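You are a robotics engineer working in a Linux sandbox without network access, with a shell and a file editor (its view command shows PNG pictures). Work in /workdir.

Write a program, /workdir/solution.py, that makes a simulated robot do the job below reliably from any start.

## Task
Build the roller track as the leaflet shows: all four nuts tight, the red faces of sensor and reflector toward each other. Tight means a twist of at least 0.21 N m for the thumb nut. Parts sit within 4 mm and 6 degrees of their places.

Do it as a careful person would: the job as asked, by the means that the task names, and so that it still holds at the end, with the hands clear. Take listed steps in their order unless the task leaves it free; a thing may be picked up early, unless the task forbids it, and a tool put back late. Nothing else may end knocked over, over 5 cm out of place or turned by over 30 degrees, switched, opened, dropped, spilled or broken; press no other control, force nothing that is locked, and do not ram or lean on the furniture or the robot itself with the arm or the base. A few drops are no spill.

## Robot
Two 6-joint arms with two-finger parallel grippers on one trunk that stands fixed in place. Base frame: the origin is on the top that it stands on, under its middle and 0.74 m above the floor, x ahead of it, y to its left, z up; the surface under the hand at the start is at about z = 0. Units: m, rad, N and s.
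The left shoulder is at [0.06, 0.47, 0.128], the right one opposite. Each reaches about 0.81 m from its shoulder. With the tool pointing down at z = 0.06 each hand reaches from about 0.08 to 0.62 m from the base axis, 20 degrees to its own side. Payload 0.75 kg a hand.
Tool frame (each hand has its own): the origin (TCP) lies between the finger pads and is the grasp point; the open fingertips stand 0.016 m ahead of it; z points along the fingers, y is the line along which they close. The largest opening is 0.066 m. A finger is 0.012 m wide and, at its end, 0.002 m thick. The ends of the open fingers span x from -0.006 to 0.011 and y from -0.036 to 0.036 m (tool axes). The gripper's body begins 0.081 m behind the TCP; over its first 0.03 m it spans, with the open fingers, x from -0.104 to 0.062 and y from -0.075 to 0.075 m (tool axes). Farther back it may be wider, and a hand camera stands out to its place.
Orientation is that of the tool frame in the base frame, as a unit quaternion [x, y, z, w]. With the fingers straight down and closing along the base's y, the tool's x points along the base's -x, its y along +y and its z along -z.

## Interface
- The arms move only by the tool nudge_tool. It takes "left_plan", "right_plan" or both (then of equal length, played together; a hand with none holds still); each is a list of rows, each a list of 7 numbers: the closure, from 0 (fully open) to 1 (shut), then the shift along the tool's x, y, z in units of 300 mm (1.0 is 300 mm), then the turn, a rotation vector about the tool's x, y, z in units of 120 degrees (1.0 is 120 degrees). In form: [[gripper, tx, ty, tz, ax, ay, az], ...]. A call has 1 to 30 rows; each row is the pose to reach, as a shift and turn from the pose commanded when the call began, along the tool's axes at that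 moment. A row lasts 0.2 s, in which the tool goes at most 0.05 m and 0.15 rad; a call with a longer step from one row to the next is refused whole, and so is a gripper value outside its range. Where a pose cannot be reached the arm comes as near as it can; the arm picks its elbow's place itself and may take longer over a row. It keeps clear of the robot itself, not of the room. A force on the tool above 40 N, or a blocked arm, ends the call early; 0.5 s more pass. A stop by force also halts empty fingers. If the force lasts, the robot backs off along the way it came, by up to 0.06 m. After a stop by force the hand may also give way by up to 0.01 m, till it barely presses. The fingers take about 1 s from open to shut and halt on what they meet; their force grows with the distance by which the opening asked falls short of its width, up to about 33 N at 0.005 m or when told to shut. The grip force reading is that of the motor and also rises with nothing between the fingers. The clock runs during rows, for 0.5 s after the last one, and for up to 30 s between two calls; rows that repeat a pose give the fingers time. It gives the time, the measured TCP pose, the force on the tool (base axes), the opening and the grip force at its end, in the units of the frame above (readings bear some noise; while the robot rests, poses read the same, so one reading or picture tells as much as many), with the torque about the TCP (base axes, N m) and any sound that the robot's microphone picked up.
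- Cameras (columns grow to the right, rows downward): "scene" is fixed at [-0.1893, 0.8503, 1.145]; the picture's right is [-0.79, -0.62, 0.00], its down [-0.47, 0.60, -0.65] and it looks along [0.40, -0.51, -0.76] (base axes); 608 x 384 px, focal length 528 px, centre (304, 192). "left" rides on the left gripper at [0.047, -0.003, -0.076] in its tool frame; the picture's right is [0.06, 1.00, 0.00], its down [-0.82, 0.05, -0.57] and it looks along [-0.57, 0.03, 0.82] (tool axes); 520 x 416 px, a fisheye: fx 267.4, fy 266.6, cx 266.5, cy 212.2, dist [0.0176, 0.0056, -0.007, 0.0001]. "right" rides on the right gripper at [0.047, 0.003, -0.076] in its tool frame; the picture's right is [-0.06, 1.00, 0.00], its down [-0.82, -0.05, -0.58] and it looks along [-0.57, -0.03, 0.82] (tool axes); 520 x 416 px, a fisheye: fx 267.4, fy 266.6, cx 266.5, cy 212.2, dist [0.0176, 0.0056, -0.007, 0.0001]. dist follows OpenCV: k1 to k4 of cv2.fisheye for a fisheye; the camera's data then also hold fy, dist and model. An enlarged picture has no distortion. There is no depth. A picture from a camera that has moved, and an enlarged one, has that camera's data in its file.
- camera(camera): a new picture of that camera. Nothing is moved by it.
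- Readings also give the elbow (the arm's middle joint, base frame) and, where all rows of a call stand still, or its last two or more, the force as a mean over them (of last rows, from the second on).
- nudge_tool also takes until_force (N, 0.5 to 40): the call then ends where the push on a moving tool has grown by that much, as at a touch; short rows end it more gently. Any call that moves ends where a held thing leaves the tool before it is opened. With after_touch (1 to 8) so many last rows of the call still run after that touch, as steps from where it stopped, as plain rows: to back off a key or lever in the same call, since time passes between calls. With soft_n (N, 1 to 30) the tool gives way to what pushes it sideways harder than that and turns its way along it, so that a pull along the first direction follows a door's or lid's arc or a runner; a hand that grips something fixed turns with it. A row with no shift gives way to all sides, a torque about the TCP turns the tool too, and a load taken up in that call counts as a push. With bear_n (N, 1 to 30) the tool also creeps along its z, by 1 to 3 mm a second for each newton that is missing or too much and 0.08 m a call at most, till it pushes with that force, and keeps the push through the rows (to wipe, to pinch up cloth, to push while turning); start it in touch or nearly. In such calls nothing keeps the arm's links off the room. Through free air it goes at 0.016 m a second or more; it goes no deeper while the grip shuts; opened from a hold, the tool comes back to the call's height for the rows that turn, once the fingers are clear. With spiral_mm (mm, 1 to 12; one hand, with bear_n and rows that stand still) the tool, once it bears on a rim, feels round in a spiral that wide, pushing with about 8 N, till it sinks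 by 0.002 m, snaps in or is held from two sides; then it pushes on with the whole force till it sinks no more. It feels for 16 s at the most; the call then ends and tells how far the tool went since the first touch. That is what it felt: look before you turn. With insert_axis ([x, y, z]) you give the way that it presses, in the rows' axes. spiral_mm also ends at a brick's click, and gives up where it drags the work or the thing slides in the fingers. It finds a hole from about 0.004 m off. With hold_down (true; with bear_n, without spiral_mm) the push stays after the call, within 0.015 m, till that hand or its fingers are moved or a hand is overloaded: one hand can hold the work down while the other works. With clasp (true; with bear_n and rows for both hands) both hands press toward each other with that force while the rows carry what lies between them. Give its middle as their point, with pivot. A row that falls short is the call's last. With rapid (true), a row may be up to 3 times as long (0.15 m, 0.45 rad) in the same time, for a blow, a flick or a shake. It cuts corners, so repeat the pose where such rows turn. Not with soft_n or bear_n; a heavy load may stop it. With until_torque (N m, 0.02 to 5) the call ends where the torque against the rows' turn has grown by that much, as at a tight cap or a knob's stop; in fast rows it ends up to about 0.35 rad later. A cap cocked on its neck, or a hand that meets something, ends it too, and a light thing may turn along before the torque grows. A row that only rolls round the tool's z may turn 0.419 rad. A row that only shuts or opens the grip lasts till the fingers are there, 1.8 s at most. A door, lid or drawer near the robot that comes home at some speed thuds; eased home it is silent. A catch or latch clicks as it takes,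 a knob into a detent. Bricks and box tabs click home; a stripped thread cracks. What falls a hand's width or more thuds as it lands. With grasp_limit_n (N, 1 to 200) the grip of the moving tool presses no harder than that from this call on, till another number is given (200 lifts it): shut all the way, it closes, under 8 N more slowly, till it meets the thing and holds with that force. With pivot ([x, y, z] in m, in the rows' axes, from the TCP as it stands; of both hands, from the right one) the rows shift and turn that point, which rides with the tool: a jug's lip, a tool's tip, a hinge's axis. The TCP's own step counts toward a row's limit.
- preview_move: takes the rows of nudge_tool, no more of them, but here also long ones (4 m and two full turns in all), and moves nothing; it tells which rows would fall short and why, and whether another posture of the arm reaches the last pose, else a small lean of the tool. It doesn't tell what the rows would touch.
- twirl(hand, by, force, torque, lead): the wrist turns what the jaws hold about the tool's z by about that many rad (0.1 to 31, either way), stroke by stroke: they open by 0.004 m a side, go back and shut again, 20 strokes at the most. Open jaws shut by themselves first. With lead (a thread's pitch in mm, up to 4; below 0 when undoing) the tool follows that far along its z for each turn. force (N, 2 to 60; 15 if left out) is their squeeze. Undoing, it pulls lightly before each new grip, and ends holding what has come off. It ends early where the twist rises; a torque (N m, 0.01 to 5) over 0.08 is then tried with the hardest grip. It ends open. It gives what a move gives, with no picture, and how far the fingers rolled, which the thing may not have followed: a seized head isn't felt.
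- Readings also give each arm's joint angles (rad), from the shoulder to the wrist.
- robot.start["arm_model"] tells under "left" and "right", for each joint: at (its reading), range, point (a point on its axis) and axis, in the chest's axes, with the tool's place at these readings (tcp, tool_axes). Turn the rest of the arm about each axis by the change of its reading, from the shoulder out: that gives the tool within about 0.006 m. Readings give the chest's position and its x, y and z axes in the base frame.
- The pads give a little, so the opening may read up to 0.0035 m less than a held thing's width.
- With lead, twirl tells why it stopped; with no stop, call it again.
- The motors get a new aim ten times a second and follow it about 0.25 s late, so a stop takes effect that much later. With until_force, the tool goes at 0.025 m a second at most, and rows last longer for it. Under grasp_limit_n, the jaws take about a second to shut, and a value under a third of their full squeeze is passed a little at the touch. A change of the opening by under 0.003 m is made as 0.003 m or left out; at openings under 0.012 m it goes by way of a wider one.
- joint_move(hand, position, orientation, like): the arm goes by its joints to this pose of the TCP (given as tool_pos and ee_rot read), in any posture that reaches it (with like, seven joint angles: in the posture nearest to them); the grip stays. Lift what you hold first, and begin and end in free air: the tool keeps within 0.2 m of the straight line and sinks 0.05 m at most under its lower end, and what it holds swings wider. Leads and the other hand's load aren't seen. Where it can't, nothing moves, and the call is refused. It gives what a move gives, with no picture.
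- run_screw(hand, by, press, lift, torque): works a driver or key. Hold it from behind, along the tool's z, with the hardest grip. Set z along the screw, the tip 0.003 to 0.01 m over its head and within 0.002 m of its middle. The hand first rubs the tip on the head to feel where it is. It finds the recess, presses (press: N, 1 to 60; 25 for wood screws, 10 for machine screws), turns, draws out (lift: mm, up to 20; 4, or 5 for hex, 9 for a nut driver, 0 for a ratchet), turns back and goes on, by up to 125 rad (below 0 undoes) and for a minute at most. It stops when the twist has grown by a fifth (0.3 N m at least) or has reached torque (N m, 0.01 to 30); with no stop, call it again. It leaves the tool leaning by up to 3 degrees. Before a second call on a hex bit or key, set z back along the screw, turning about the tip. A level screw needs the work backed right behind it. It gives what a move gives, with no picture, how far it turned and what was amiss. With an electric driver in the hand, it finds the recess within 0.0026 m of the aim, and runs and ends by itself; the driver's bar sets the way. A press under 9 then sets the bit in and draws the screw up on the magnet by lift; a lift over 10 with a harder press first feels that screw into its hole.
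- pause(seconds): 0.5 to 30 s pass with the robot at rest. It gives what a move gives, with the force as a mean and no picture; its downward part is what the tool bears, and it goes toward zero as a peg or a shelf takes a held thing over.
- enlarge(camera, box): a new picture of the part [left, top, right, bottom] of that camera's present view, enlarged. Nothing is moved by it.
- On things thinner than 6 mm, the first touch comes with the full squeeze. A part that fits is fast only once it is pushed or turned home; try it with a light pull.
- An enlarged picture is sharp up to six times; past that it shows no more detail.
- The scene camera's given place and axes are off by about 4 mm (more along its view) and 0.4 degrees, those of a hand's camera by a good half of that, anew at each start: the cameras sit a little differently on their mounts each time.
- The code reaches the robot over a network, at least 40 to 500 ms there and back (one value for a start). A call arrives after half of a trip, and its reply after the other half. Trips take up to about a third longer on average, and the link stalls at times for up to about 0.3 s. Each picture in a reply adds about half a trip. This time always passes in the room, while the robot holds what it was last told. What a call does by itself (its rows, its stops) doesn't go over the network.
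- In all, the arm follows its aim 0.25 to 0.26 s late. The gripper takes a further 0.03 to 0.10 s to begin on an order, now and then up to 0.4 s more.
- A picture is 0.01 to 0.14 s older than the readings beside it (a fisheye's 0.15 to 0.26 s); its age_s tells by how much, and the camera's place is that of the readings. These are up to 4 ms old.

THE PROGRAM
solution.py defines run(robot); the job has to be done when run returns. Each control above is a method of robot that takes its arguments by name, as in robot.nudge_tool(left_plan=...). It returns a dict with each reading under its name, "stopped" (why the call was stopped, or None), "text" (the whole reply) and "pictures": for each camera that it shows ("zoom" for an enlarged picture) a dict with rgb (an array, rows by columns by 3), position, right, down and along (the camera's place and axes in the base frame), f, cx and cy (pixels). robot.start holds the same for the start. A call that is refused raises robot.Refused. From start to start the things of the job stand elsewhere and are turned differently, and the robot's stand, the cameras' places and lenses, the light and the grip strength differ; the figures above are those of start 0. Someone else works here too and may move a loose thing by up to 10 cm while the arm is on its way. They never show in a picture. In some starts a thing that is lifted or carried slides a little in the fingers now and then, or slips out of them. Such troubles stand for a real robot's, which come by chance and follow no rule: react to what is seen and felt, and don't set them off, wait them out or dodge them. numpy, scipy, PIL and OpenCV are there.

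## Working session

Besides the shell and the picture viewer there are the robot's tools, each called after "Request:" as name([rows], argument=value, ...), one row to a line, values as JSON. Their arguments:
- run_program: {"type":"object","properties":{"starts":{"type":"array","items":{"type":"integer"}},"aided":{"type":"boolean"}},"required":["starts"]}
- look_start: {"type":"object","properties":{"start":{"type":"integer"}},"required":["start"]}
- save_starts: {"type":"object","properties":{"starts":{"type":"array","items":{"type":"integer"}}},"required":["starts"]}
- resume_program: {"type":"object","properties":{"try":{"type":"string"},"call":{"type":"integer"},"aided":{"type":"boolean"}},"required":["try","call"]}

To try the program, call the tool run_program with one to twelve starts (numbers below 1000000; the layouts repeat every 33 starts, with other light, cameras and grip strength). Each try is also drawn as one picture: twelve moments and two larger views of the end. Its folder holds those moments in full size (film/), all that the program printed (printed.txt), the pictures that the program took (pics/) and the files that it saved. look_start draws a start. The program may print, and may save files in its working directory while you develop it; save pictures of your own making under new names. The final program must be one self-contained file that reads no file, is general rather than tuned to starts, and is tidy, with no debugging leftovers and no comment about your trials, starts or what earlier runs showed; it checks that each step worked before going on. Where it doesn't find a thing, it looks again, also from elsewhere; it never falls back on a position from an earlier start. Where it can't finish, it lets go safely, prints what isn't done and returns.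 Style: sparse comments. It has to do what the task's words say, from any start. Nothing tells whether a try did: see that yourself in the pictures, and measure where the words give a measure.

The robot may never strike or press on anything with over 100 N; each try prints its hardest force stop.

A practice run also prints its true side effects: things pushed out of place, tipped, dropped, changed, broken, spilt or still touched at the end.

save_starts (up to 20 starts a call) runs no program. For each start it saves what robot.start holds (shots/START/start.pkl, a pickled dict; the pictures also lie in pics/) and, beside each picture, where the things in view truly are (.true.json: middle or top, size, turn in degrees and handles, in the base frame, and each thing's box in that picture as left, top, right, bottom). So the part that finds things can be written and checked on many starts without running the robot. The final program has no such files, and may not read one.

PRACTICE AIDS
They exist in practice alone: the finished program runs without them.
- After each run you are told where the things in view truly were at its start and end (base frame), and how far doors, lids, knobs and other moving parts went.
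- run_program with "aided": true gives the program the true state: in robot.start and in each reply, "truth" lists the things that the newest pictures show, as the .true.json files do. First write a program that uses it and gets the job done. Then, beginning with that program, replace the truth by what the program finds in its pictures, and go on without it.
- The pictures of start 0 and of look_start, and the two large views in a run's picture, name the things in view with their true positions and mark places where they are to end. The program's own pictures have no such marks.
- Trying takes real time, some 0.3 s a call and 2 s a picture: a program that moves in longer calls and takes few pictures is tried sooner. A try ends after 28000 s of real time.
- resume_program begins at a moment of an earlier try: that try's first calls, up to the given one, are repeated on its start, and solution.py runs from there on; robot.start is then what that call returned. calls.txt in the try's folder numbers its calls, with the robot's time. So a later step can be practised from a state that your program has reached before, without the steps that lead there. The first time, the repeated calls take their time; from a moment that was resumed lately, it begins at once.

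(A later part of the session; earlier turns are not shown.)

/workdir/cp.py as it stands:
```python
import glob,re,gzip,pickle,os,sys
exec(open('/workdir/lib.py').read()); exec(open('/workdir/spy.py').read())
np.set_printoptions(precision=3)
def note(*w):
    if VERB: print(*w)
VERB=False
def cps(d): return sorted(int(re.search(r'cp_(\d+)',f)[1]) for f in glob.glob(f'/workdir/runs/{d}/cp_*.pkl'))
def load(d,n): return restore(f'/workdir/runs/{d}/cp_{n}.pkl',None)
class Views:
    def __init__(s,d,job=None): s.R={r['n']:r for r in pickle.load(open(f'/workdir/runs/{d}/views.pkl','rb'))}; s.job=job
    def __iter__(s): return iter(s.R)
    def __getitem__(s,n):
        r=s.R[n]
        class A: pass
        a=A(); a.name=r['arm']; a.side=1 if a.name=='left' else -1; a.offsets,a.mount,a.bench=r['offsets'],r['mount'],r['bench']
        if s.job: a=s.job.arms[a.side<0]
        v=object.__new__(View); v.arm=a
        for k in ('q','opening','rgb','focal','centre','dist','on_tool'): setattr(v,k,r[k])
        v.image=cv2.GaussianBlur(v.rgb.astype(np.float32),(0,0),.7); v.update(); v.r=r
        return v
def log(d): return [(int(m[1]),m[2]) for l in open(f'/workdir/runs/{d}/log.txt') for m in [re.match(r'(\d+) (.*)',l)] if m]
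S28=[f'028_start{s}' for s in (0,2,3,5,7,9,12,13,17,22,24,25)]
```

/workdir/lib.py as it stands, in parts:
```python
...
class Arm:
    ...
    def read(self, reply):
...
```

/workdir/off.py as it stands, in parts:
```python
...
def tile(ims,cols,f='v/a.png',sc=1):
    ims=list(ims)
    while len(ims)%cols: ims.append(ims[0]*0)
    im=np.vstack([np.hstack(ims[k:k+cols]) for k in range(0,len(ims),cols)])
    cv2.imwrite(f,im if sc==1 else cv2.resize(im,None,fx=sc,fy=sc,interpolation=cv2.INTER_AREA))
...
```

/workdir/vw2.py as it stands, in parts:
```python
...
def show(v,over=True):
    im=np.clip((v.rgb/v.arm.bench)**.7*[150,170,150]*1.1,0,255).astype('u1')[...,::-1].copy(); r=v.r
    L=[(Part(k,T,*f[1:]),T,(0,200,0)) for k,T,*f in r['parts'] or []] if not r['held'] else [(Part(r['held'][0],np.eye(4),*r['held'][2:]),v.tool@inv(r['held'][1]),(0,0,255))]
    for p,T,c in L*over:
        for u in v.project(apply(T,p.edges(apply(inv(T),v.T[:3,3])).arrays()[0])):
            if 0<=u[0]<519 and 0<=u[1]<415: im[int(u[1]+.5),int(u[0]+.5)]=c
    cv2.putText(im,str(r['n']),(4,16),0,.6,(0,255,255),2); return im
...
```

```bash
cd /workdir; cat src/f_plan.py
```

```text
# ----------------------------------------------------------------- planning

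CRUISE = 0.11
NUT_WIDTH, NUT_OPENING, STROKE = 0.031, 0.043, 2.8
NUT_RUN, NUT_TURN = 0.007, 35.2  # how far a nut sinks and turns from the start of the thread to the strip
CAMERA, SIGHT = np.array([0.047, 0, -0.076]), np.array([-0.57, 0, 0.82])
PIN_TOP = 0.026
PINS = [(x, y) for x in (0.168, 0.188) for y in (0.088, -0.088)] + [(0.207, 0.035), (0.207, -0.035)]
# Heights of the fingertips over a part's underside, the best first, and places along the part.
HOLDS = {"rail": ((0.012, 0.021, 0.03), (0, 0.024, 0.048)), "strip": ((0.005, 0.009), (0, 0.024, 0.048, 0.072)),
         "roller": ((0.006, 0.0105), (0, 0.03, 0.045)), "brake roller": ((0.006, 0.0105), (0, 0.03, 0.045)), "nut": ((0.005, 0.0085), (0,)),
         "end stop": ((0.03, 0.042, 0.052), (0, 0.02, 0.032)), "sensor": ((0.04, 0.052, 0.062), (0,)), "reflector": ((0.04, 0.052, 0.062), (0,))}


def hover(x, y, z, yaw=0.0, tilt=0.0):
    return planar(x, y, z, yaw) @ rot_y(PI - tilt)


def finger_section(h):
    """The corners of the section of a shut finger, h behind its tip, in the tool frame."""
    x0, x1 = (np.interp(h, (0, 0.02, 0.04, 0.06), x) for x in ((-0.001, -0.011, -0.022, -0.03), (0.009, 0.0125, 0.017, 0.028)))
    return np.array([(x0, 0.082 * h, TIP[2] - h), (x1, min(0.0012 + 0.45 * h, 0.027), TIP[2] - h)])


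HAND_BOXES = np.array([((-0.036, -0.076, -0.105), (0.03, 0.076, -0.077)), ((0.04, -0.011, -0.105), (0.063, 0.011, -0.072)),
                       ((-0.104, -0.03, -0.145), (-0.04, 0.03, -0.095))])
BODY = np.concatenate([lattice(*box, 0.026) for box in HAND_BOXES])
FINGER = np.unique(np.concatenate([lattice(*finger_section(h), (0.006 + 0.1 * h) * np.array([1, 9, 1]))
                                   for h in (0, 0.006, 0.012, 0.02, 0.028, 0.037, 0.047, 0.058, 0.072)]), axis=0)


def joints(arm, q):
    """Where shoulder, elbow and wrist are, and the tool's pose."""
    q = q + arm.offsets
    T = forward(arm.side, q)
    elbow = apply(pose(shoulder(arm.side)) @ rot_z(-arm.side * q[0]) @ rot_y(q[1]), [CRANK, 0, UPPER])
    return shoulder(arm.side), elbow, apply(T, [0, 0, -HAND]), T


def beam(a, b, radius):
    x = unit(b - a)
    y = unit(np.cross(x, [0.01, 0.02, 1]))
    return pose(a, np.c_[x, y, np.cross(x, y)]), -np.full(3, radius), np.array([norm(b - a) + radius, radius, radius])


def arm_boxes(arm, q, opening):
    root, elbow, wrist, T = joints(arm, q)
    boxes = [beam(root, elbow, 0.05), beam(elbow, wrist, 0.045), (T, np.array([-0.045, -0.045, -HAND]), np.array([0.045, 0.045, -0.1]))]
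    boxes += [(T, low, high) for low, high in HAND_BOXES]
    for a, b in itertools.pairwise((0, 0.015, 0.03, 0.045, 0.095)):
        corners = np.r_[finger_section(a), finger_section(b)] + [0, opening / 2, 0]
        boxes += [(T, side.min(0), side.max(0)) for side in (corners, corners * [1, -1, 1])]
    return boxes


class Space:
    """The room that one arm has among the things of the cell."""

    def __init__(self, cell, arm, other=None, without=None):
        self.cell, self.arm = cell, arm
        big = np.full(3, 2.0)
        ground = np.clip(without.T[2, 3], -0.006, 0) if without else 0  # far from the plate, the part tells the bench's level best
        self.boxes = cell.furniture() + [(shift(z=ground - 2), -big, big), (shift(y=cell.side - 2.03), -big, big), (shift(cell.wall + 2), -big, big)]
        self.boxes += [post(cell.plate, x, y, 0.004, STUD_TOP) for x, y in STUDS] + [post(cell.plate, x, y, 0.003, PIN_TOP) for x, y in PINS]
        self.boxes += [post(np.eye(4), 0, 0, 0.025, 1.5), post(np.eye(4), 0, 0, 0.05, 0.04)]
        self.boxes += cell.boxes(without) + (arm_boxes(other, other.q, other.opening) if other else [])
        self.bases = [post(np.eye(4), *shoulder(side)[:2], 0.06, 0.18) for side in (1, -1)]

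    def gap(self, points, radii, boxes):
        """The least distance of balls from the boxes and from the clutter."""
        middle = points.mean(0)
        near = distances(middle[None], boxes)[:, 0] < norm(points - middle).max() + 0.08
        gaps = distances(points, [box for box, keep in zip(boxes, near) if keep] or boxes[:1]).min(0)
        cells = np.clip(np.round((points[:, :2] - self.cell.grid.low) / self.cell.grid.cell).astype(int), 0, np.array(self.cell.room.shape) - 1)
        room = self.cell.room[cells[:, 0], cells[:, 1]]
        return (np.minimum(gaps, np.maximum(room, points[:, 2] - np.interp(room, (-0.025, -0.012), (0.095, 0.062)))) - radii).min()

    def clearance(self, q, opening, load=None):
        """How far the arm, with the points of its load, keeps from everything."""
        root, elbow, wrist, T = joints(self.arm, q)
        finger = FINGER + [0, opening / 2, 0]
        groups = [(finger, 0.0), (finger * [1, -1, 1], 0.0), (BODY, 0.004)] + ([] if load is None else [(load, 0.0)])
        points = apply(T, np.concatenate([group for group, _ in groups]))
        radii = np.concatenate([np.full(len(group), radius) for group, radius in groups])
        links = np.r_[np.linspace(root, elbow, 7)[3:], np.linspace(elbow, wrist, 9)[1:], np.linspace(wrist, apply(T, [0, 0, -0.13]), 3)[1:]]
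        return min(self.gap(points, radii, self.boxes + self.bases), self.gap(links, 0.05, self.boxes))

    def free(self, q0, q1, opening, load, margin):
        a, b = forward(self.arm.side, q0), forward(self.arm.side, q1)
        n = int(max(norm(a[:3, 3] - b[:3, 3]) / 0.025, np.abs(q1 - q0).max() / 0.1)) + 2
        return all(self.clearance(q0 + (q1 - q0) * t, opening, load) > margin for t in sorted(np.arange(1, n) / n, key=lambda t: abs(t - 0.5)))

    def route(self, q0, q1, opening, load=None):
        """Joint targets that lead from q0 to q1 through free air, or None."""
        margin = min(0.012, self.clearance(q0, opening, load) - 0.002, self.clearance(q1, opening, load) - 0.002)
        if self.free(q0, q1, opening, load, margin):
            return [q1]
        rng = np.random.default_rng(0)
        vias = []
        for i in range(400):
            t, width = np.clip(rng.uniform(-0.2, 1.2), 0, 1), 0.1 + i / 400
            q = q0 + (q1 - q0) * t + rng.normal(size=6) * width * [0.4, 0.4, 0.4, 0.2, 0.4, 1.5] + np.array([0, -0.3, 0, 0, 0, 0]) * width
            if np.all(q > Q_LOW + 0.05) and np.all(q < Q_HIGH - 0.05) and self.clearance(q, opening, load) > 0.02:
                vias.append(q)
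        first, second = [], []
        for q in sorted(vias, key=lambda q: norm(q - q0) + norm(q - q1))[:200]:
            legs = self.free(q0, q, opening, load, margin), self.free(q, q1, opening, load, margin)
            if all(legs):
                return [q, q1]
            first, second = first + [q] * legs[0], second + [q] * legs[1]
        for a, b in itertools.product(first[:12], second[:12]):
            if self.free(a, b, opening, load, margin):
                return [a, b, q1]
        return None

    def stroke(self, T, grip):
        """How far the hand can turn a nut that stands at T clockwise, with room to open its fingers."""
        last = None
        for turn in np.arange(0, STROKE + 0.1, 0.2):
            q = self.arm.solve(T @ rot_z(-turn) @ grip, 0.06)
            if q is None or (last is not None and np.abs(q - last).max() > 0.5) or self.clearance(q, NUT_OPENING) < 0.007:
                return turn - 0.2
            last = q
        return STROKE

    def strokes(self, T):
        """The best way to run down the nut that stands at T: merit, its pose at the start of a stroke, grip, stroke, way there."""
        best = None
        for tilt in np.radians([0, 7, -7, 14, -14, 22, -22, 30, -30, 40]):
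            grip = shift(z=0.006) @ rot_y(PI - tilt) @ shift(*-TIP)
            for yaw in np.arange(0, 2 * PI, 0.2):
                if best is None or best[0] < STROKE - 4 * abs(tilt):
                    stroke = self.stroke(T @ rot_z(yaw), grip)
                    better = stroke > 0.5 and (best is None or stroke - 4 * abs(tilt) > best[0])
                    way = better and self.access(T @ rot_z(yaw) @ grip, 0.02, 0.045, NUT_OPENING)
                    if way:
                        best = stroke - 4 * abs(tilt), T @ rot_z(yaw), grip, stroke, Reach(T @ rot_z(yaw) @ grip, 0.026, way[0], NUT_OPENING, 0)
        return best

    def access(self, T, rise, lift, opening, load=None):
        """The way from T straight up by rise and on up by lift in all: its top pose and its cost, or None."""
        arm = self.arm
        ends = [arm.solve(shift(z=z) @ T, 0.04) for z in (0, rise)]
        if any(q is None for q in ends):
            return None
        least = 1.0
        for z in np.linspace(0, rise, int(rise / 0.02) + 2):
            q = arm.solve(shift(z=z) @ T)
            least = min(least, -1 if q is None else self.clearance(q, opening))
            if least < 0.0015:
                return None
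        inward = unit((shoulder(arm.side) - T[:3, 3]) * [1, 1, 0])
        for pull in (0, 0.015, 0.03, 0.06, -0.03):
            top = pose(inward * pull + UP * max(lift, rise)) @ T
            way = [arm.solve(blend(shift(z=rise) @ T, top, t), 0.03) for t in (1, 0.66, 0.33)]
            if all(q is not None and self.clearance(q, opening, load if pull else None) > 0.002 for q in way):
                if self.clearance(way[0], MAX_OPENING, load) > 0.004:
                    stretch = ramp(min(q[2] for q in ends), 1.3, 0.8)
                    limit = ramp(min(np.minimum(q - Q_LOW, Q_HIGH - q)[3:].min() for q in ends), 0.3, 0.0)
                    return top, 1.5 * stretch ** 2 + limit + 2 * ramp(least, 0.004, 0.0015) + 10 * abs(pull)
        return None


class Grip:
    """A way to hold a part: the tool's pose in the part's frame. It may tilt along the pads and lean a little across them."""

    def __init__(self, part, height, rank, along, turn, tilt, lean):
        across = part.kind != "nut" and abs(np.sin(turn)) > 0.5
        self.width = NUT_WIDTH if part.kind == "nut" else part.size[0 if across else 1]
        self.height, self.along = height, along
        self.T = rot_z(turn) @ shift(along, 0, height) @ rot_x(lean) @ rot_y(PI - tilt) @ shift(*-TIP)
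        self.load = apply(inv(self.T), part.points)
        self.cost = (tilt / 0.45) ** 2 + 25 * abs(lean) + rank * (0.7 if part.size[2] > 0.035 else 2 if part.kind == "nut" else 4) + across * (not part.lie)
        if part.round:
            caps = unit(apply(inv(self.T), [(-ROLLER_BODY, 0, 0.028), (ROLLER_BODY, 0, 0.028)]) - CAMERA)
            self.cost += (along / 0.05) ** 2 + 1.5 * ((caps @ SIGHT)[caps[:, 0].argmax()] < np.cos(0.72))
        else:
            self.cost += (along / (0.035 if part.kind == "strip" else 0.024)) ** 2

    def holds(self, opening):
        return -0.0055 < opening - self.width < 0.0035


@functools.cache
def grips(kind, lie=0):
    heights, places = HOLDS[kind]
    count = {"nut": 6, "sensor": 4, "reflector": 4}.get(kind, 2)
    turns = np.arange(count) * 2 * PI / count
    if lie:
        heights, places, turns = (0.005, 0.01), (0.02,) if kind in HOUSINGS else (0.026, 0.036), turns[1::2] if kind in HOUSINGS else turns
    choices = (sorted({*places, *np.negative(places)}), turns,
               np.radians([0, 8, -8, 16, -16, 25, -25, 35, -35, 45, 54, 62]), (0.0,) if "roller" in kind or kind == "nut" else (0.0, 0.07, -0.07))
    part = Part(kind, np.eye(4), lie)
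    found = [Grip(part, height, rank, *choice) for rank, height in enumerate(heights) for choice in itertools.product(*choices)]
    return sorted((grip for grip in found if grip.cost < 8.5), key=lambda grip: grip.cost)


class Reach:
    """How an arm gets at a part in a given pose: tool pose, straight rise, pose to travel from, finger opening, cost."""

    def __init__(self, T, rise, top, opening, cost):
        self.T, self.rise, self.top, self.opening, self.cost = T, rise, top, opening, cost


def reach(space, part, T, grip, rise=None, leans=(0.0,)):
    """The best way to come at the part lying at T with that grip. The hand may lean aside by one of the leans."""
    rise = part.size[2] - grip.height + 0.012 if rise is None else rise
    pivot = ROLLER_RADIUS if part.round else grip.height
    best = None
    for lean in leans:
        axis = grip.T[:3, 1]
        tool = T @ shift(z=pivot) @ exp6(np.r_[0, 0, 0, lean * np.cross(axis, UP)]) @ shift(z=-pivot) @ grip.T
        for margin in (0.006, 0.004):
            extra = (lean / 0.12) ** 2 * (0.3 if part.round else 1) + 300 * (0.006 - margin)
            if best is None or extra < best.cost:
                slant = max(0, abs(lean) - 0.08) * (part.size[2] - grip.height) * (not part.round)
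                opening = min(grip.width + 2 * (margin + slant), MAX_OPENING)
                way = space.access(tool, rise, CRUISE - apply(T, part.points)[:, 2].min(), opening, grip.load)
                if way and (best is None or way[1] + extra < best.cost):
                    best = Reach(tool, rise, way[0], opening, way[1] + extra)
    return best


class Seat:
    """The place of a part on the plate. Below the level mouth it is caught by studs, pins or slots."""

    def __init__(self, kind, T, mouth, name):
        self.kind, self.T, self.mouth, self.name = kind, T, mouth, name
        self.part = None
        self.turned = 0.0
        self.snug = self.done = False

    def poses(self):
        """The poses of the part that fill the seat equally well."""
        count = {"sensor": 1, "reflector": 1, "nut": 12}.get(self.kind, 2)
        return [self.T @ rot_z(2 * PI * i / count) for i in range(count)]


RAIL_TOP = PLATE_TOP + SIZES["rail"][2]
STRIP_TOP = RAIL_TOP + SIZES["strip"][2]
AXLE = 0.042


def seats():
    """The leaflet's steps in their order, in the plate's frame."""
    sides = (("far", 0.088), ("near", -0.088))
    found = [Seat("rail", shift(0, y, PLATE_TOP), STUD_TOP, name + " rail") for name, y in sides]
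    found += [Seat("brake roller" if i == 3 else "roller", planar(x, 0, AXLE - ROLLER_RADIUS, PI / 2), RAIL_TOP, "roller %d" % (i + 1))
              for i, x in enumerate(SLOTS)]
    found += [Seat("strip", shift(0, y, RAIL_TOP), STUD_TOP, name + " strip") for name, y in sides]
    found += [Seat("nut", shift(x, y, STRIP_TOP), STUD_TOP, "nut %d" % (i + 1)) for i, (x, y) in enumerate(STUDS)]
    return found + [Seat("end stop", planar(0.207, 0, PLATE_TOP, PI / 2), PIN_TOP, "end stop"),
                    Seat("sensor", planar(0.178, 0.088, PLATE_TOP, PI), PIN_TOP, "sensor"),
                    Seat("reflector", shift(0.178, -0.088, PLATE_TOP), PIN_TOP, "reflector")]


class Move:
    """One carry: the arm takes the part with the grip and sets it down at T, which is its seat or a spot on the bench."""

    def __init__(self, arm, part, grip, take, T, put, cost, seat=None):
        self.arm, self.part, self.grip, self.take, self.T, self.put, self.cost, self.seat = arm, part, grip, take, T, put, cost, seat
        self.origin = part.T


LEANS = (0.0, 0.1, -0.1, 0.2, -0.2)


class Planner:
    def __init__(self, cell, arms, seats):
        self.cell, self.arms, self.seats = cell, arms, seats

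    def takes(self, part, arms, cell=None):
        """Yields (arm, grip, reach) for the ways in which the arms can take the part, the best grips first."""
        spaces = {arm: Space(cell or self.cell, arm, without=part) for arm in arms if norm(part.middle - shoulder(arm.side)) < 0.82}
        for grip, arm in itertools.product(grips(part.kind, part.lie), spaces):
            way = reach(spaces[arm], part, part.T, grip, leans=LEANS + (0.35, -0.35) * part.round)
            if way:
                way.cost += part.tried.count((arm, grip))
                yield arm, grip, way

    def seating(self, arm, part, grip, seat):
        """The best pose in the seat for that grip, and the way to it."""
        if part.kind == "strip" and np.abs(SLOTS - grip.along).min() < ROLLER_RADIUS:  # a finger would drag a roller along
            return None
        space = Space(self.cell, arm, without=part)
        options = []
        for early in (0,) if part.kind == "nut" else (0, 0.005, 0.012, 0.02, 0.03):
            for T in seat.poses() if not options and (early == 0 or early < 0.55 * (seat.mouth - seat.T[2, 3])) else []:
                T = shift(z=early) @ self.cell.plate @ T
                way = reach(space, part, T, grip, seat.mouth + 0.007 - T[2, 3], LEANS if part.round else (0.0,))
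                stroke = space.stroke(shift(z=NUT_RUN) @ T, grip.T) if way and part.kind == "nut" else STROKE
                if way and stroke > 0.7:
                    way.cost += (1 + 50 * early) * (early > 0) + 2 * ramp(stroke, 2.4, 0.6)
                    options.append((way.T @ inv(grip.T), way))
        return min(options, key=lambda option: option[1].cost, default=None)

    def direct(self, part, seat):
        best = None
        for arm, grip, take in self.takes(part, self.arms):
            if best and grip.cost > best.cost:
                break
            option = self.seating(arm, part, grip, seat)
            if option and (best is None or grip.cost + take.cost + option[1].cost < best.cost):
                best = Move(arm, part, grip, take, *option, grip.cost + take.cost + option[1].cost, seat)
        return best

    def spots(self, part, near, without):
        """Free places on the bench for a part, nearest to the point near first."""
        cell = self.cell
        boxes = Space(cell, self.arms[0], without=without).boxes
        boxes = [box for box in boxes if apply(box[0], box[2])[2] > 0.001]
        taken = cell.footprint(boxes, 0.0) | (cell.room < 0)
        room = cv2.distanceTransform(np.uint8(~taken), cv2.DIST_L2, 5) * cell.grid.cell
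        outline = lattice(part.low * [1, 1, 0], part.high * [1, 1, 0], 0.02)[:, :2]
        places = cell.grid.xy[3::7, 3::7].reshape(-1, 2)
        found = []
        for yaw in np.arange(0, PI if part.kind != "nut" else 0.1, PI / 6):
            cells = np.round((places[:, None] + outline @ rot_z(yaw)[:2, :2].T - cell.grid.low) / cell.grid.cell).astype(int)
            cells = np.clip(cells, 0, np.array(room.shape) - 1)
            gap = room[cells[..., 0], cells[..., 1]].min(1)
            cost = norm(places - near) * 10 + 2 * ramp(gap, 0.045, 0.015)
            found += [(c, planar(*p, 0, yaw)) for c, p in zip(cost[gap > 0.015], places[gap > 0.015])]
        return [T for _, T in sorted(found, key=lambda f: f[0])]

    def aside(self, part, seat):
        """A carry to a spot on the bench from which the part can be brought into its seat."""
        goal = self.cell.plate @ seat.T
        takes = {arm: list(itertools.islice(self.takes(part, [arm]), 8)) for arm in self.arms}
        ends = {}
        for arm in self.arms:
            options = ((grip, self.seating(arm, part, grip, seat)) for grip in grips(part.kind) if norm(goal[:3, 3] - shoulder(arm.side)) < 0.82)
            ends[arm] = [(grip, option[1].cost) for grip, option in itertools.islice((o for o in options if o[1]), 12)]
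        best = None
        for first, second in itertools.product(self.arms, repeat=2):
            if not takes[first] or not ends[second]:
                continue
            floor = min(grip.cost + way.cost for _, grip, way in takes[first]) + min(grip.cost + cost for grip, cost in ends[second])
            near = np.array([0.17, 0.0]) if first is not second else (shoulder(first.side)[:2] + part.T[:2, 3] + goal[:2, 3]) / 3
            spaces = Space(self.cell, first, without=part), Space(self.cell.before(seat, self.seats), second, without=part)
            for spot in self.spots(part, near, part)[:60]:
                if best and best.cost < floor + 0.6:
                    break
                for T in (spot, spot @ rot_z(PI)) if part.kind in HOUSINGS else (spot,):
                    onward = next((grip.cost + cost + way.cost for grip, cost in sorted(ends[second], key=lambda e: e[0].cost + e[1])[:6]
                                   for way in [reach(spaces[1], part, T, grip)] if way), None)
                    for _, grip, take in takes[first] if onward is not None else []:
                        cost = grip.cost + take.cost + onward
                        put = reach(spaces[0], part, T, grip) if best is None or cost < best.cost else None
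                        if put and (best is None or cost + put.cost < best.cost):
                            best = Move(first, part, grip, take, T, put, cost + put.cost)
        return best

    def clearing(self):
        """A carry that clears away a part which lies on the plate, or which the growing track would shut in."""
        frame = [(self.cell.plate, PLATE_LOW + [0.004, 0.004, 0], PLATE_HIGH + [-0.004, -0.004, 0.1])]
        for part in self.cell.parts:
            gap = distances(apply(part.T, part.points), frame).min()
            if not part.fitted and not part.lie and gap < 0.12:
                seats = [seat for seat in self.seats if seat.kind == part.kind and not seat.part]
                later = gap > 0 and next(self.takes(part, self.arms, self.cell.before(seats[-1], self.seats)), None)
                move = not (later and later[1].cost + later[2].cost < 6) and self.aside(part, seats[0])
                if move and (not later or gap < 0 or norm((move.T - part.T)[:2, 3]) > 0.05):
                    return move
        return None

    def handover(self, part):
        """Two carries that stand a toppled part up: one hand holds it out aslant, the other takes it and sets it down."""
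        upright = Part(part.kind, np.eye(4))
        takes = sorted(itertools.islice(self.takes(part, self.arms), 24), key=lambda take: take[1].cost + take[2].cost)
        spots = self.spots(upright, np.array([0.17, 0.0]), part)[:80]
        for (giver, grip, take), x, yaw in itertools.product(takes, (0.27, 0.2), (0, 0.4, -0.4)):
            taker = self.arms[giver is self.arms[0]]
            T = planar(x, 0, 0.21, yaw + PI * (giver.side > 0)) @ rot_x(PI / 4)
            if any(q is None or Space(self.cell, giver, without=part).clearance(q, grip.width, grip.load) < 0.02
                   for q in (giver.solve(T @ grip.T @ shift(z=-back), 0.15) for back in (0.06, 0))):
                continue
            space = Space(self.cell, taker, without=part)
            space.boxes += arm_boxes(giver, giver.solve(T @ grip.T), grip.width + 0.005)
            for hold in grips(part.kind):
                tool = T @ part.upright @ hold.T
                if all(q is not None and space.clearance(q, hold.width + 0.016) > 0.009
                       for q in (taker.solve(tool @ shift(z=-back), 0.15) for back in (0, 0.02, 0.045, 0.08))):
                    ground = Space(self.cell, taker, without=part)
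                    for spot in (spot @ rot_z(a) for spot in spots for a in (0, PI)):
                        put = reach(ground, upright, spot, hold)
                        if put and put.cost < 1:
                            upright.T = spot
                            return Move(giver, part, grip, take, T, None, 0), Move(taker, upright, hold, put, spot, put, 0)
        return None

    def next_move(self, parts, seat, detour=2.5):
        """The best carry that brings one of the parts into the seat or toward it."""
        moves = [move for part in parts for move in [self.direct(part, seat)] if move]
        if min((move.cost for move in moves), default=99) > detour:
            for part in parts:
                move = self.aside(part, seat)
                if move:
                    move.cost += detour
                    moves.append(move)
        return min(moves, key=lambda move: move.cost, default=None)
```

```bash
cd /workdir; cat spy.py devmain.py; cat mk.sh build.sh; ls runs/043_start55 runs/043_start48 runs/043_start49 runs/043_start53 | head -80; cat vw2.py
```

```text
import pickle as _pickle, time as _time, os as _os, sys as _sys
np.set_printoptions(suppress=True,linewidth=200,precision=3)
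class Spy:
    def __init__(s,robot,n=0):
        s.robot=robot; s.start=robot.start; s.Refused=robot.Refused; s.log=[]; s.n=n; s.pics=0; s.t=0
    def __getattr__(s,name):
        if name.startswith('_'): raise AttributeError(name)
        f=getattr(s.robot,name)
        def call(**kw):
            s.n+=1
            r=f(**kw); s.t=r.get('time_s',s.t)
            s.log.append((s.n,name,kw,{k:v for k,v in r.items() if k!='pictures'}))
            if r.get('stopped'): note('!',name,str(r['stopped'])[:160])
            return r
        return call
T0=_time.time(); SPY=None; LOG=[]; VIEWS=[]
def note(*w):
    LOG.append('%d %s'%(SPY.n if SPY else 0,' '.join(str(x) for x in w)))
    with open('log.txt','a') as f: f.write(LOG[-1]+'\n')
_CL=('Job','Arm','Calibration','Cell','Part','Seat','Grid','Grip','Move','Reach')
def _flat(o,memo):
    if isinstance(o,Spy): return ('@robot',)
    n=type(o).__name__
    if n in _CL or n=='View':
        if id(o) in memo: return ('@ref',id(o))
        memo[id(o)]=1
        return ('@obj',id(o),n,{k:_flat(v,memo) for k,v in o.__dict__.items() if not(n=='View' and k in('rgb','image','free')) and not(n=='Grid' and k=='xy')})
    if isinstance(o,list): return ['@list']+[_flat(x,memo) for x in o]
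    if isinstance(o,tuple): return ('@tuple',)+tuple(_flat(x,memo) for x in o)
    if isinstance(o,dict): return ('@dict',)+tuple((_flat(k,memo),_flat(v,memo)) for k,v in o.items())
    return o
def _unflat(o,memo,robot):
    if isinstance(o,list): return [_unflat(x,memo,robot) for x in o[1:]]
    if isinstance(o,tuple):
        if o[0]=='@robot': return robot
        if o[0]=='@ref': return memo[o[1]]
        if o[0]=='@tuple': return tuple(_unflat(x,memo,robot) for x in o[1:])
        if o[0]=='@dict': return {_unflat(k,memo,robot):_unflat(v,memo,robot) for k,v in o[1:]}
        x=object.__new__(globals()[o[2]]); memo[o[1]]=x
        for k,v in o[3].items(): setattr(x,k,_unflat(v,memo,robot))
        if o[2]=='Part':
            for k,v in dict(lie=0,upright=np.eye(4),tried=[],refound=False).items(): x.__dict__.setdefault(k,v)
        if o[2]=='Grip': x.__dict__.setdefault('along',0)
        if o[2]=='Seat': x.__dict__.setdefault('snug',False)
        if o[2]=='Job':
            for k,v in dict(ghosts=[],rng=np.random.default_rng(0)).items(): x.__dict__.setdefault(k,v)
            for a in x.arms:
                if getattr(a,'open_view',None): a.open_view.rgb=np.zeros((416,520,3),'u1'); a.open_view.update()
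        if o[2]=='Cell': x.grid=Cell(x.plate0 if hasattr(x,'plate0') else shift(0,x.grid.low[1]+.8)).grid; x.grid.xy=x.grid.xy[:x.floor.shape[0],:x.floor.shape[1]]
        return x
    return o
def checkpoint(job):
    import gzip
    with gzip.open('cp_%d.pkl'%SPY.n,'wb',1) as f: _pickle.dump(_flat(job,{}),f)
def restore(f,robot):
    import gzip
    return _unflat(_pickle.load(gzip.open(f,'rb')),{},robot)
def start_job(robot,resume=None):
    global SPY
    SPY=Spy(robot,int(resume.split('_')[-1][:-4]) if resume else 0)
    if resume:
        job=restore(resume,SPY)
        if 'left_tool_pos' in robot.start:
            for a in job.arms: a.read(robot.start)
        for a in job.arms:
            if not getattr(a,'open_view',None):
                a.open_view=job.look(a); a.open_view.opening=.066; a.open_view.update()
    else: job=Job(SPY)
    look=Job.look
    def logged(self,arm):
        v=look(self,arm); SPY.pics+=1
        VIEWS.append(dict(n=SPY.n,arm=arm.name,q=v.q,opening=v.opening,rgb=v.rgb,focal=v.focal,centre=v.centre,dist=v.dist,on_tool=v.on_tool,offsets=arm.offsets,mount=arm.mount,bench=arm.bench,
            held=arm.held and (arm.held[0].kind,arm.held[1],arm.held[0].lie),parts=self.cell and [(p.kind,p.T,p.fitted,p.lie) for p in self.cell.parts],plate=self.calibration.plate,truth=SPY.log[-1][3].get('truth')))
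        return v
    Job.look=logged
    return job
def finish():
    _pickle.dump(SPY.log,open('calls.pkl','wb')); _pickle.dump(VIEWS,open('views.pkl','wb'))
    print('calls',SPY.n,'pics',SPY.pics,'t',SPY.t,'real',round(_time.time()-T0),'cpu',round(_time.process_time()))
def run(robot):
    import traceback
    job=start_job(robot,RESUME)
    try:
        if not RESUME:
            job.begin(); note('parts',len(job.cell.parts))
        if STEPS>1:
            for seat in job.seats[:STEPS]: job.complete(seat)
        else: job.build()
    except Exception as e:
        note(traceback.format_exc()[-700:]); print('EXC',repr(e))
    try: job.finish()
    except Exception as e: print('FINISH',repr(e))
    print([s.name for s in job.seats if not s.done],sum('FAILED' in l for l in LOG))
    finish()
#!/bin/bash
# mk.sh STEPS [checkpoint]
cd /workdir; if [ -n "$2" ]; then R="'/workdir/runs/$2'"; else R=None; fi
echo "STEPS=$1; RESUME=$R" > cfg.py; ./build.sh "spy.py ${MAIN:-devmain.py} cfg.py"; python -c "import solution"
#!/bin/bash
cd /workdir; cat src/*.py > lib.py; cat src/*.py $1 > solution.py
runs/043_start48:
calls.pkl
calls.txt
cp_139.pkl
cp_156.pkl
cp_188.pkl
cp_218.pkl
cp_249.pkl
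cp_276.pkl
cp_298.pkl
cp_313.pkl
cp_55.pkl
cp_74.pkl
cp_95.pkl
film
film.png
log.txt
pics
printed.txt
solution.py
views.pkl

runs/043_start49:
calls.pkl
calls.txt
cp_124.pkl
cp_162.pkl
cp_190.pkl
cp_204.pkl
cp_55.pkl
cp_74.pkl
cp_93.pkl
film
film.png
log.txt
pics
printed.txt
solution.py
views.pkl

runs/043_start53:
calls.pkl
calls.txt
cp_115.pkl
cp_149.pkl
cp_176.pkl
cp_198.pkl
cp_213.pkl
cp_244.pkl
cp_272.pkl
cp_449.pkl
cp_55.pkl
cp_649.pkl
cp_74.pkl
cp_761.pkl
cp_846.pkl
film
film.png
log.txt
pics
printed.txt
solution.py
views.pkl

runs/043_start55:
calls.pkl
calls.txt
cp_121.pkl
cp_151.pkl
cp_160.pkl
cp_197.pkl
cp_218.pkl
cp_233.pkl
cp_55.pkl
cp_60.pkl
cp_91.pkl
film
film.png
log.txt
pics
exec(open('cp.py').read())
import off
def show(v,over=True):
    im=np.clip((v.rgb/v.arm.bench)**.7*[150,170,150]*1.1,0,255).astype('u1')[...,::-1].copy(); r=v.r
    L=[(Part(k,T,*f[1:]),T,(0,200,0)) for k,T,*f in r['parts'] or []] if not r['held'] else [(Part(r['held'][0],np.eye(4),*r['held'][2:]),v.tool@inv(r['held'][1]),(0,0,255))]
    for p,T,c in L*over:
        for u in v.project(apply(T,p.edges(apply(inv(T),v.T[:3,3])).arrays()[0])):
            if 0<=u[0]<519 and 0<=u[1]<415: im[int(u[1]+.5),int(u[0]+.5)]=c
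    cv2.putText(im,str(r['n']),(4,16),0,.6,(0,255,255),2); return im
if __name__=='__main__':
    V=Views(sys.argv[1]); N=[int(n) for n in sys.argv[2:]]
    off.tile([show(V[n]) for n in N],min(len(N),int(os.environ.get('COLS',3))),sc=float(os.environ.get('SC',1)))
```

```bash
cd /workdir; cat src/b_vision.py
```

```text
# ------------------------------------------------------------------ vision

def ramp(v, low, high):
    return np.clip((v - low) / (high - low), 0, 1)


def bench_colour(pictures):
    """The colour of the green bench top in a camera; all other colours are judged against it."""
    c = np.concatenate([cv2.blur(p[:200, 60:-60].astype(np.float32), (5, 5))[::3, ::3].reshape(-1, 3) for p in pictures]) + 2
    red, blue = np.log(c[:, 0] / c[:, 1]), np.log(c[:, 2] / c[:, 1])
    green = -(red + blue) / 2
    plain = (np.abs(red - blue) < 0.35) & (green < 0.42) & (c[:, 1] > 0.55 * np.percentile(c[:, 1], 85))
    pick = plain & (np.abs(green - np.percentile(green[plain], 75)) < 0.03)
    return np.median(c[pick], axis=0)


def tones(c):
    """Redness, blueness and lightness of colours that are given relative to the bench top."""
    c = np.log(c + 0.04)
    return c[..., 0] - c[..., 1], c[..., 2] - c[..., 1], c.mean(-1)


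COLOURS = {
    "bench": lambda r, b, light: ramp(np.hypot(r, b), 0.075, 0.035) * ramp(light, -1.2, -0.8),
    "greenish": lambda r, b, light: ramp(np.hypot(r, b), 0.17, 0.07) * ramp(light, -1.0, -0.6),
    "plate": lambda r, b, light: ramp(np.hypot(r - 0.02, b - 0.135), 0.075, 0.04),
    "grey": lambda r, b, light: ramp(np.hypot(r - 0.105, b - 0.09), 0.09, 0.05),
    "white": lambda r, b, light: COLOURS["grey"](r, b, light) * ramp(light, -0.3, 0.0),
    "steel": lambda r, b, light: COLOURS["grey"](r, b, light) * ramp(light, -0.55, 0.1),
    "black": lambda r, b, light: COLOURS["grey"](r, b, light) * ramp(light, -0.15, -0.35),
    "yellow": lambda r, b, light: ramp(b, -0.2, -0.35) * ramp(r, 0.34, 0.27),
    "orange": lambda r, b, light: ramp(r, 0.3, 0.42) * ramp(b, -0.06, -0.16),
    "red": lambda r, b, light: ramp(r, 0.3, 0.45) * ramp(b, -0.16, -0.06),
    "warm": lambda r, b, light: ramp(r, 0.15, 0.4),
    "blue": lambda r, b, light: ramp(b - r, 0.22, 0.38),
    "any": lambda r, b, light: np.ones_like(r)}


def colour(kind, c):
    """How well colours relative to the bench top fit a class, from 0 to 1."""
    return COLOURS[kind](*tones(c))


class View:
    """A picture of a hand camera. Its pose follows the arm's calibration."""

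    def __init__(self, arm, picture):
        self.arm, self.q, self.opening = arm, arm.q, arm.opening
        self.rgb = picture["rgb"]
        self.image = cv2.GaussianBlur(self.rgb.astype(np.float32), (0, 0), 0.7)
        self.focal = np.array([picture["f"], picture.get("fy", picture["f"])])
        self.centre = np.array([picture["cx"], picture["cy"]]) - 0.5
        self.dist = picture.get("dist")
        axes = Rotation.from_matrix(np.array([picture[k] for k in ("right", "down", "along")]).T).as_matrix()
        self.on_tool = inv(forward(arm.side, arm.q)) @ pose(picture["position"], axes)
        self.update()

    def placed(self, offsets, mount):
        return forward(self.arm.side, self.q + offsets) @ self.on_tool @ exp6(mount)

    def update(self):
        self.tool = forward(self.arm.side, self.q + self.arm.offsets)
        self.T = self.placed(self.arm.offsets, self.arm.mount)
        self.free = np.zeros(self.rgb.shape[:2], np.uint8)
        cv2.circle(self.free, tuple(int(c) for c in self.centre), int(self.focal[0]), 255, -1)
        for finger in fingers(self.opening):
            self.cover(apply(self.tool, finger))

    def project(self, P):
        Q = (P - self.T[:3, 3]) @ self.T[:3, :3]
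        r = np.hypot(Q[..., 0], Q[..., 1]) + 1e-9
        t = np.minimum(np.arctan2(r, Q[..., 2]), 1.5)
        k, t2 = self.dist, t * t
        scale = t * (1 + t2 * (k[0] + t2 * (k[1] + t2 * (k[2] + t2 * k[3])))) / r
        return Q[..., :2] * scale[..., None] * self.focal + self.centre

    def cover(self, outline, margin=3):
        """Marks a closed outline in space as hiding what lies behind it."""
        dense = np.concatenate([np.linspace(a, b, 8) for a, b in zip(outline, np.roll(outline, -1, 0))])
        pixels = [np.round(self.project(dense)).astype(np.int32)]
        cv2.fillPoly(self.free, pixels, 0)
        cv2.polylines(self.free, pixels, True, 0, 2 * margin)

    def lookup(self, image, uv):
        flat = uv.reshape(-1, 2).astype(np.float32)
        count = len(flat)
        grid = np.pad(flat, ((0, -count % 256 or 256 * (count == 0)), (0, 0))).reshape(-1, 256, 2)
        values = cv2.remap(image, grid, None, cv2.INTER_LINEAR)
        return values.reshape(-1, *image.shape[2:])[:count].reshape(*uv.shape[:-1], *image.shape[2:])

    def colours(self, uv):
        """Colours relative to the bench top. What is overexposed counts as white, whatever the camera's colour cast."""
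        raw = self.lookup(self.image, uv)
        c, clipped = raw / self.arm.bench, ramp(raw.min(-1, keepdims=True), 235, 252)
        return c + clipped * (c.max(-1, keepdims=True) * np.float32([1, 0.9, 0.985]) - c)

    def sees(self, uv):
        return self.lookup(self.free, uv) > 250


def fingers(opening):
    """Outlines of the fingers in the tool frame, as the hand's camera sees them."""
    shape = np.array([[-0.001, 0, 0.016], [0.009, 0, 0.016], [0.009, 0.002, 0.016], [0.017, 0.022, -0.028], [0.027, 0.026, -0.04],
                      [0.027, 0.03, -0.06], [0.03, 0.06, -0.075], [-0.02, 0.03, -0.08], [-0.028, 0.007, -0.06], [-0.029, 0.0055, -0.043]])
    return [(shape + [0, opening / 2, 0]) * [1, s, 1] for s in (1, -1)]


class Edges:
    """Points on the edges of a thing, with their directions and the colours to be seen inside and outside."""

    def __init__(self):
        self.parts = []

    def add(self, points, along, outward, inside, outside="any"):
        points = np.atleast_2d(points)
        self.parts.append((points, np.broadcast_to(along, points.shape), np.broadcast_to(outward, points.shape), inside, outside))

    def line(self, a, b, outward, inside, outside="any", step=0.004):
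        a, b = np.asarray(a, float), np.asarray(b, float)
        n = max(1, int(norm(b - a) / step))
        self.add(a + (b - a) * ((np.arange(n) + 0.5) / n)[:, None], unit(b - a), outward, inside, outside)

    def polygon(self, corners, z, inside, outside="any", step=0.004):
        corners = np.c_[corners, np.full(len(corners), z)]
        for a, b in zip(corners, np.roll(corners, -1, 0)):
            self.line(a, b, np.cross(unit(b - a), UP), inside, outside, step)

    def box(self, eye, low, high, inside, outside="any", step=0.004, rounding=0.0003):
        """The silhouette of a box with rounded edges as seen from eye."""
        ends = np.array([np.add(low, rounding), np.subtract(high, rounding)])
        for i, j, k in ((0, 1, 2), (1, 2, 0), (2, 0, 1)):
            for m, n in itertools.product((0, 1), repeat=2):
                if ((eye[j] - ends[m, j]) * (2 * m - 1) > 0) != ((eye[k] - ends[n, k]) * (2 * n - 1) > 0):
                    line = ends.copy()
                    line[:, j], line[:, k] = ends[m, j], ends[n, k]
                    outward = unit(np.cross(line[1] - line[0], eye - line[0]))
                    outward *= np.sign(outward[j] * (2 * m - 1) + outward[k] * (2 * n - 1))
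                    self.line(*(line + rounding * outward), outward, inside, outside, step)

    def rod(self, eye, a, b, radius, inside, outside="any", step=0.004):
        """The two long silhouettes of a cylinder."""
        along = unit(b - a)
        toward = eye - a - along * ((eye - a) @ along)
        lean = min(radius / norm(toward), 1.0)
        for s in (1, -1):
            outward = unit(toward) * lean + s * np.cross(along, unit(toward)) * np.sqrt(1 - lean ** 2)
            self.line(a + radius * outward, b + radius * outward, outward, inside, outside, step)

    def hole(self, centre, radius, count=10, axis=UP):
        a = np.arange(count) * 2 * PI / count
        outward = np.outer(np.cos(a), [1, 0, 0]) + np.outer(np.sin(a), np.cross(axis, [1, 0, 0]))
        self.add(centre + radius * outward, np.cross(axis, outward), outward, "dark")

    def arrays(self):
        points, along, outward = (np.concatenate([p[i] for p in self.parts]) for i in range(3))
        cues = np.concatenate([[p[3] + " " + p[4]] * len(p[0]) for p in self.parts])
        return points, along, outward, cues


def hidden(eye, points, boxes):
    """Which points lie behind one of the boxes (pose, low corner, high corner), seen from eye."""
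    behind = np.zeros(len(points), bool)
    for T, low, high in boxes:
        back = inv(T)
        start = apply(back, eye)
        way = apply(back, points) - start
        way[np.abs(way) < 1e-9] = 1e-9
        a, b = (low - start) / way, (high - start) / way
        enter, leave = np.minimum(a, b).max(1), np.maximum(a, b).min(1)
        behind |= (enter < leave) & (enter > 0) & (enter < 0.995)
    return behind


def trace(view, edges, T, reach, boxes=()):
    """Searches across each visible model edge. Gives points, pixels found, normals and their quality."""
    points, along, outward, cues = edges(apply(inv(T), view.T[:3, 3])).arrays()
    uv = view.project(apply(T, points))
    keep = view.sees(uv)
    keep[keep] = ~hidden(view.T[:3, 3], apply(T, points[keep]), boxes)
    points, along, outward, cues, uv = points[keep], along[keep], outward[keep], cues[keep], uv[keep]
    tangent = unit(view.project(apply(T, points + along * 1e-4)) - uv)
    normal = tangent[:, ::-1] * [1, -1]
    normal *= np.where(((view.project(apply(T, points + outward * 1e-4)) - uv) * normal).sum(1) < 0, -1, 1)[:, None]
    step, pad = 0.5, 5
    s = np.arange(-int(reach / step) - pad, int(reach / step) + pad + 1) * step
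    line = uv[:, None] + s[:, None] * normal[:, None]
    c = sum(view.colours(line + k * tangent[:, None]) for k in (-1.2, 0, 1.2)) / 3
    change = norm(c[:, pad + 2:2 - pad] - c[:, pad - 2:-2 - pad])
    ridge = norm(2 * c[:, pad:-pad] - c[:, pad + 3:3 - pad] - c[:, pad - 3:-3 - pad])
    fits = np.zeros_like(change)
    for cue in np.unique(cues):
        inside, outside = cue.split()
        rows = cues == cue
        inner, outer = c[rows, :-2 * pad], c[rows, 2 * pad:]
        if inside == "light":
            fits[rows] = ramp(tones(inner)[2] - tones(outer)[2], 0.05, 0.25)
        elif inside == "dark":
            fits[rows] = ramp(tones(outer)[2] - tones(inner)[2], 0.05, 0.25)
        elif inside == "seam":
            change[rows] = ridge[rows]
            fits[rows] = ramp(ridge[rows] / (norm(inner - outer) + 0.02), 0.5, 1.5)
        elif inside == "any":
            fits[rows] = ramp(norm(inner - outer) / norm(inner + outer + 0.1), 0.03, 0.1)
        else:
            fits[rows] = np.maximum(colour(inside, inner) - 0.8 * colour(inside, outer), 0)
        fits[rows] *= colour(outside, outer)
    peak = np.zeros_like(change, bool)
    peak[:, 1:-1] = (change[:, 1:-1] >= change[:, :-2]) & (change[:, 1:-1] > change[:, 2:])
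    s, line = s[pad:-pad], line[:, pad:-pad]
    quality = fits * peak * view.sees(line) * ramp(change, 0.02, 0.08)
    best = np.clip((quality * np.sqrt(change) * np.exp(-0.7 * (s / reach) ** 2)).argmax(1), 1, len(s) - 2)
    i = np.arange(len(best))
    a, b, d = change[i, best - 1], change[i, best], change[i, best + 1]
    found = s[best] + step * np.clip((a - d) / (2 * np.minimum(a - 2 * b + d, -1e-6)), -1, 1)
    return points, uv + found[:, None] * normal, normal, quality[i, best]


class Fit:
    """The pose that brings a model's edges onto those in the views, starting from a guess with covariance."""

    def __init__(self, views, edges, guess, covariance, reaches=(7, 4, 2.5), boxes=(), start=None):
        prior = np.linalg.inv(covariance)
        T = guess if start is None else start
        for reach in reaches:
            found = [(view, *trace(view, edges, T, reach, boxes)) for view in views]
            for _ in range(3):
                misses, rows, qualities = [], [], []
                for view, points, pixels, normal, quality in found:
                    at = [(view.project(apply(T, points + d)) * normal).sum(1) for d in np.r_[[[0, 0, 0]], np.eye(3) * 1e-5]]
                    slope = (np.array(at[1:]) - at[0]).T / 1e-5
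                    misses.append(at[0] - (pixels * normal).sum(1))
                    rows.append(np.c_[slope, np.cross(points, slope)])
                    qualities.append(quality)
                miss, J, quality = np.concatenate(misses), np.concatenate(rows), np.concatenate(qualities)
                weight = quality / (1 + (miss / (0.3 * reach)) ** 2) ** 2 / (0.6 + 0.25 * reach) ** 2
                self.information, self.pull = J.T @ (J * weight[:, None]), J.T @ (miss * weight)
                step = -np.linalg.solve(self.information + prior, self.pull + prior @ log6(inv(guess) @ T))
                self.pull = self.pull + self.information @ step
                T = T @ exp6(step)
        self.T = T
        self.seen = len(miss)
        self.points = np.concatenate([f[1] for f in found])
        self.agree = quality * ramp(np.abs(miss), 2.0, 1.0)
        self.support = self.agree.sum()
        self.score = self.support / max(self.seen, 1)
        self.covariance = np.linalg.inv(self.information + prior)
        pixels = np.concatenate([f[0].project(apply(T, f[1])) + 1000 * i for i, f in enumerate(found)])
        crowd = ramp(norm(pixels[:, None] - pixels), 3.5, 0).sum(1)
        change = log6(inv(guess) @ T)
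        self.merit = ((self.agree - 0.2) / crowd).sum() - 0.5 * change @ prior @ change


def wobble(view, T, distance=0.0003, angle=0.002):
    """The uncertainty of a view's own pose, expressed as a covariance of the pose T."""
    C = inv(T) @ view.T
    A = np.eye(6)
    A[:3, 3:] = np.cross(np.eye(3), C[:3, 3])
    return A @ spread(*[distance] * 3, *[angle] * 3) @ A.T


def spread(*sigmas):
    return np.diag(np.square(sigmas))


class Grid:
    """A raster over the bench; rows run along x and columns along y."""

    def __init__(self, low, high, cell):
        self.low, self.cell = np.array(low), cell
        x, y = np.meshgrid(np.arange(low[0], high[0], cell), np.arange(low[1], high[1], cell), indexing="ij")
        self.xy = np.stack([x, y], -1)

    def at(self, z):
        return np.concatenate([self.xy, np.full(self.xy.shape[:2] + (1,), z)], -1)

    def paint(self, view, z):
        """The view's colours on the level z, and how well it sees each cell."""
        points = self.at(z)
        uv = view.project(points)
        ray = view.T[:3, 3] - points
        steep = ray[..., 2] / norm(ray)
        return view.colours(uv), (view.sees(uv) * ramp(steep, 0.4, 0.9) * (0.3 / norm(ray))).astype(np.float32)

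    def share(self, views, z, kind):
        """How much of a colour class the views see on the level z, and how well they see each cell."""
        total, weights = 0.0, 0.0
        for view in views:
            c, weight = self.paint(view, z)
            total, weights = total + colour(kind, c) * weight, weights + weight
        return total / (weights + 1e-3), weights

    def stencil(self, rectangles, yaw):
        """A kernel that takes the weighted means over rectangles (x0, x1, y0, y1, weight) turned by yaw."""
        n = int(max(np.hypot(max(map(abs, r[:2])), max(map(abs, r[2:4]))) for r in rectangles) / self.cell) + 2
        i, j = np.mgrid[-n:n + 1, -n:n + 1] * self.cell
        x, y = i * np.cos(yaw) + j * np.sin(yaw), j * np.cos(yaw) - i * np.sin(yaw)
        kernel = np.zeros(x.shape)
        for x0, x1, y0, y1, weight in rectangles:
            area = np.clip(np.minimum(x - x0, x1 - x) / self.cell + 0.5, 0, 1) * np.clip(np.minimum(y - y0, y1 - y) / self.cell + 0.5, 0, 1)
            kernel += weight * area / area.sum()
        return kernel.astype(np.float32)

    def match(self, image, rectangles, yaw):
        return cv2.filter2D(image.astype(np.float32), -1, self.stencil(rectangles, yaw), borderType=cv2.BORDER_CONSTANT)

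    def peaks(self, scores, yaws, count, least, apart):
        """The best (score, x, y, yaw) in a stack of score maps, one for each yaw."""
        scores = np.array(scores)
        best, which = scores.max(0), scores.argmax(0)
        found = []
        while len(found) < count:
            at = np.unravel_index(best.argmax(), best.shape)
            if best[at] < least:
                break
            yaw = yaws[which[at]]
            found.append((float(best[at]), *self.xy[at], yaw))
            d = self.xy - self.xy[at]
            best[(np.abs(d @ [np.cos(yaw), np.sin(yaw)]) < apart[0]) & (np.abs(d @ [-np.sin(yaw), np.cos(yaw)]) < apart[1])] = -9
        return found
```

```bash
cd /workdir
cat > t110.py <<'E'
exec(open('vw2.py').read().split("if __name__")[0])
ims=[]
for d,cp,ns in (('043_start55',233,(263,269)),('043_start48',313,(347,354)),('043_start49',204,(229,236)),('043_start53',846,(869,876))):
    V=Views(d)
    N=[n for n in V if ns[0]<=n<ns[1]][:3]
    print(d,N)
    ims+=[show(V[n],False) for n in N]
    del V
off.tile(ims,3,sc=.9)
E
timeout 200 python t110.py
```

```text
043_start55 [263, 265, 268]
043_start48 [348, 350, 353]
043_start49 [231, 233, 235]
043_start53 [871, 873, 875]
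```

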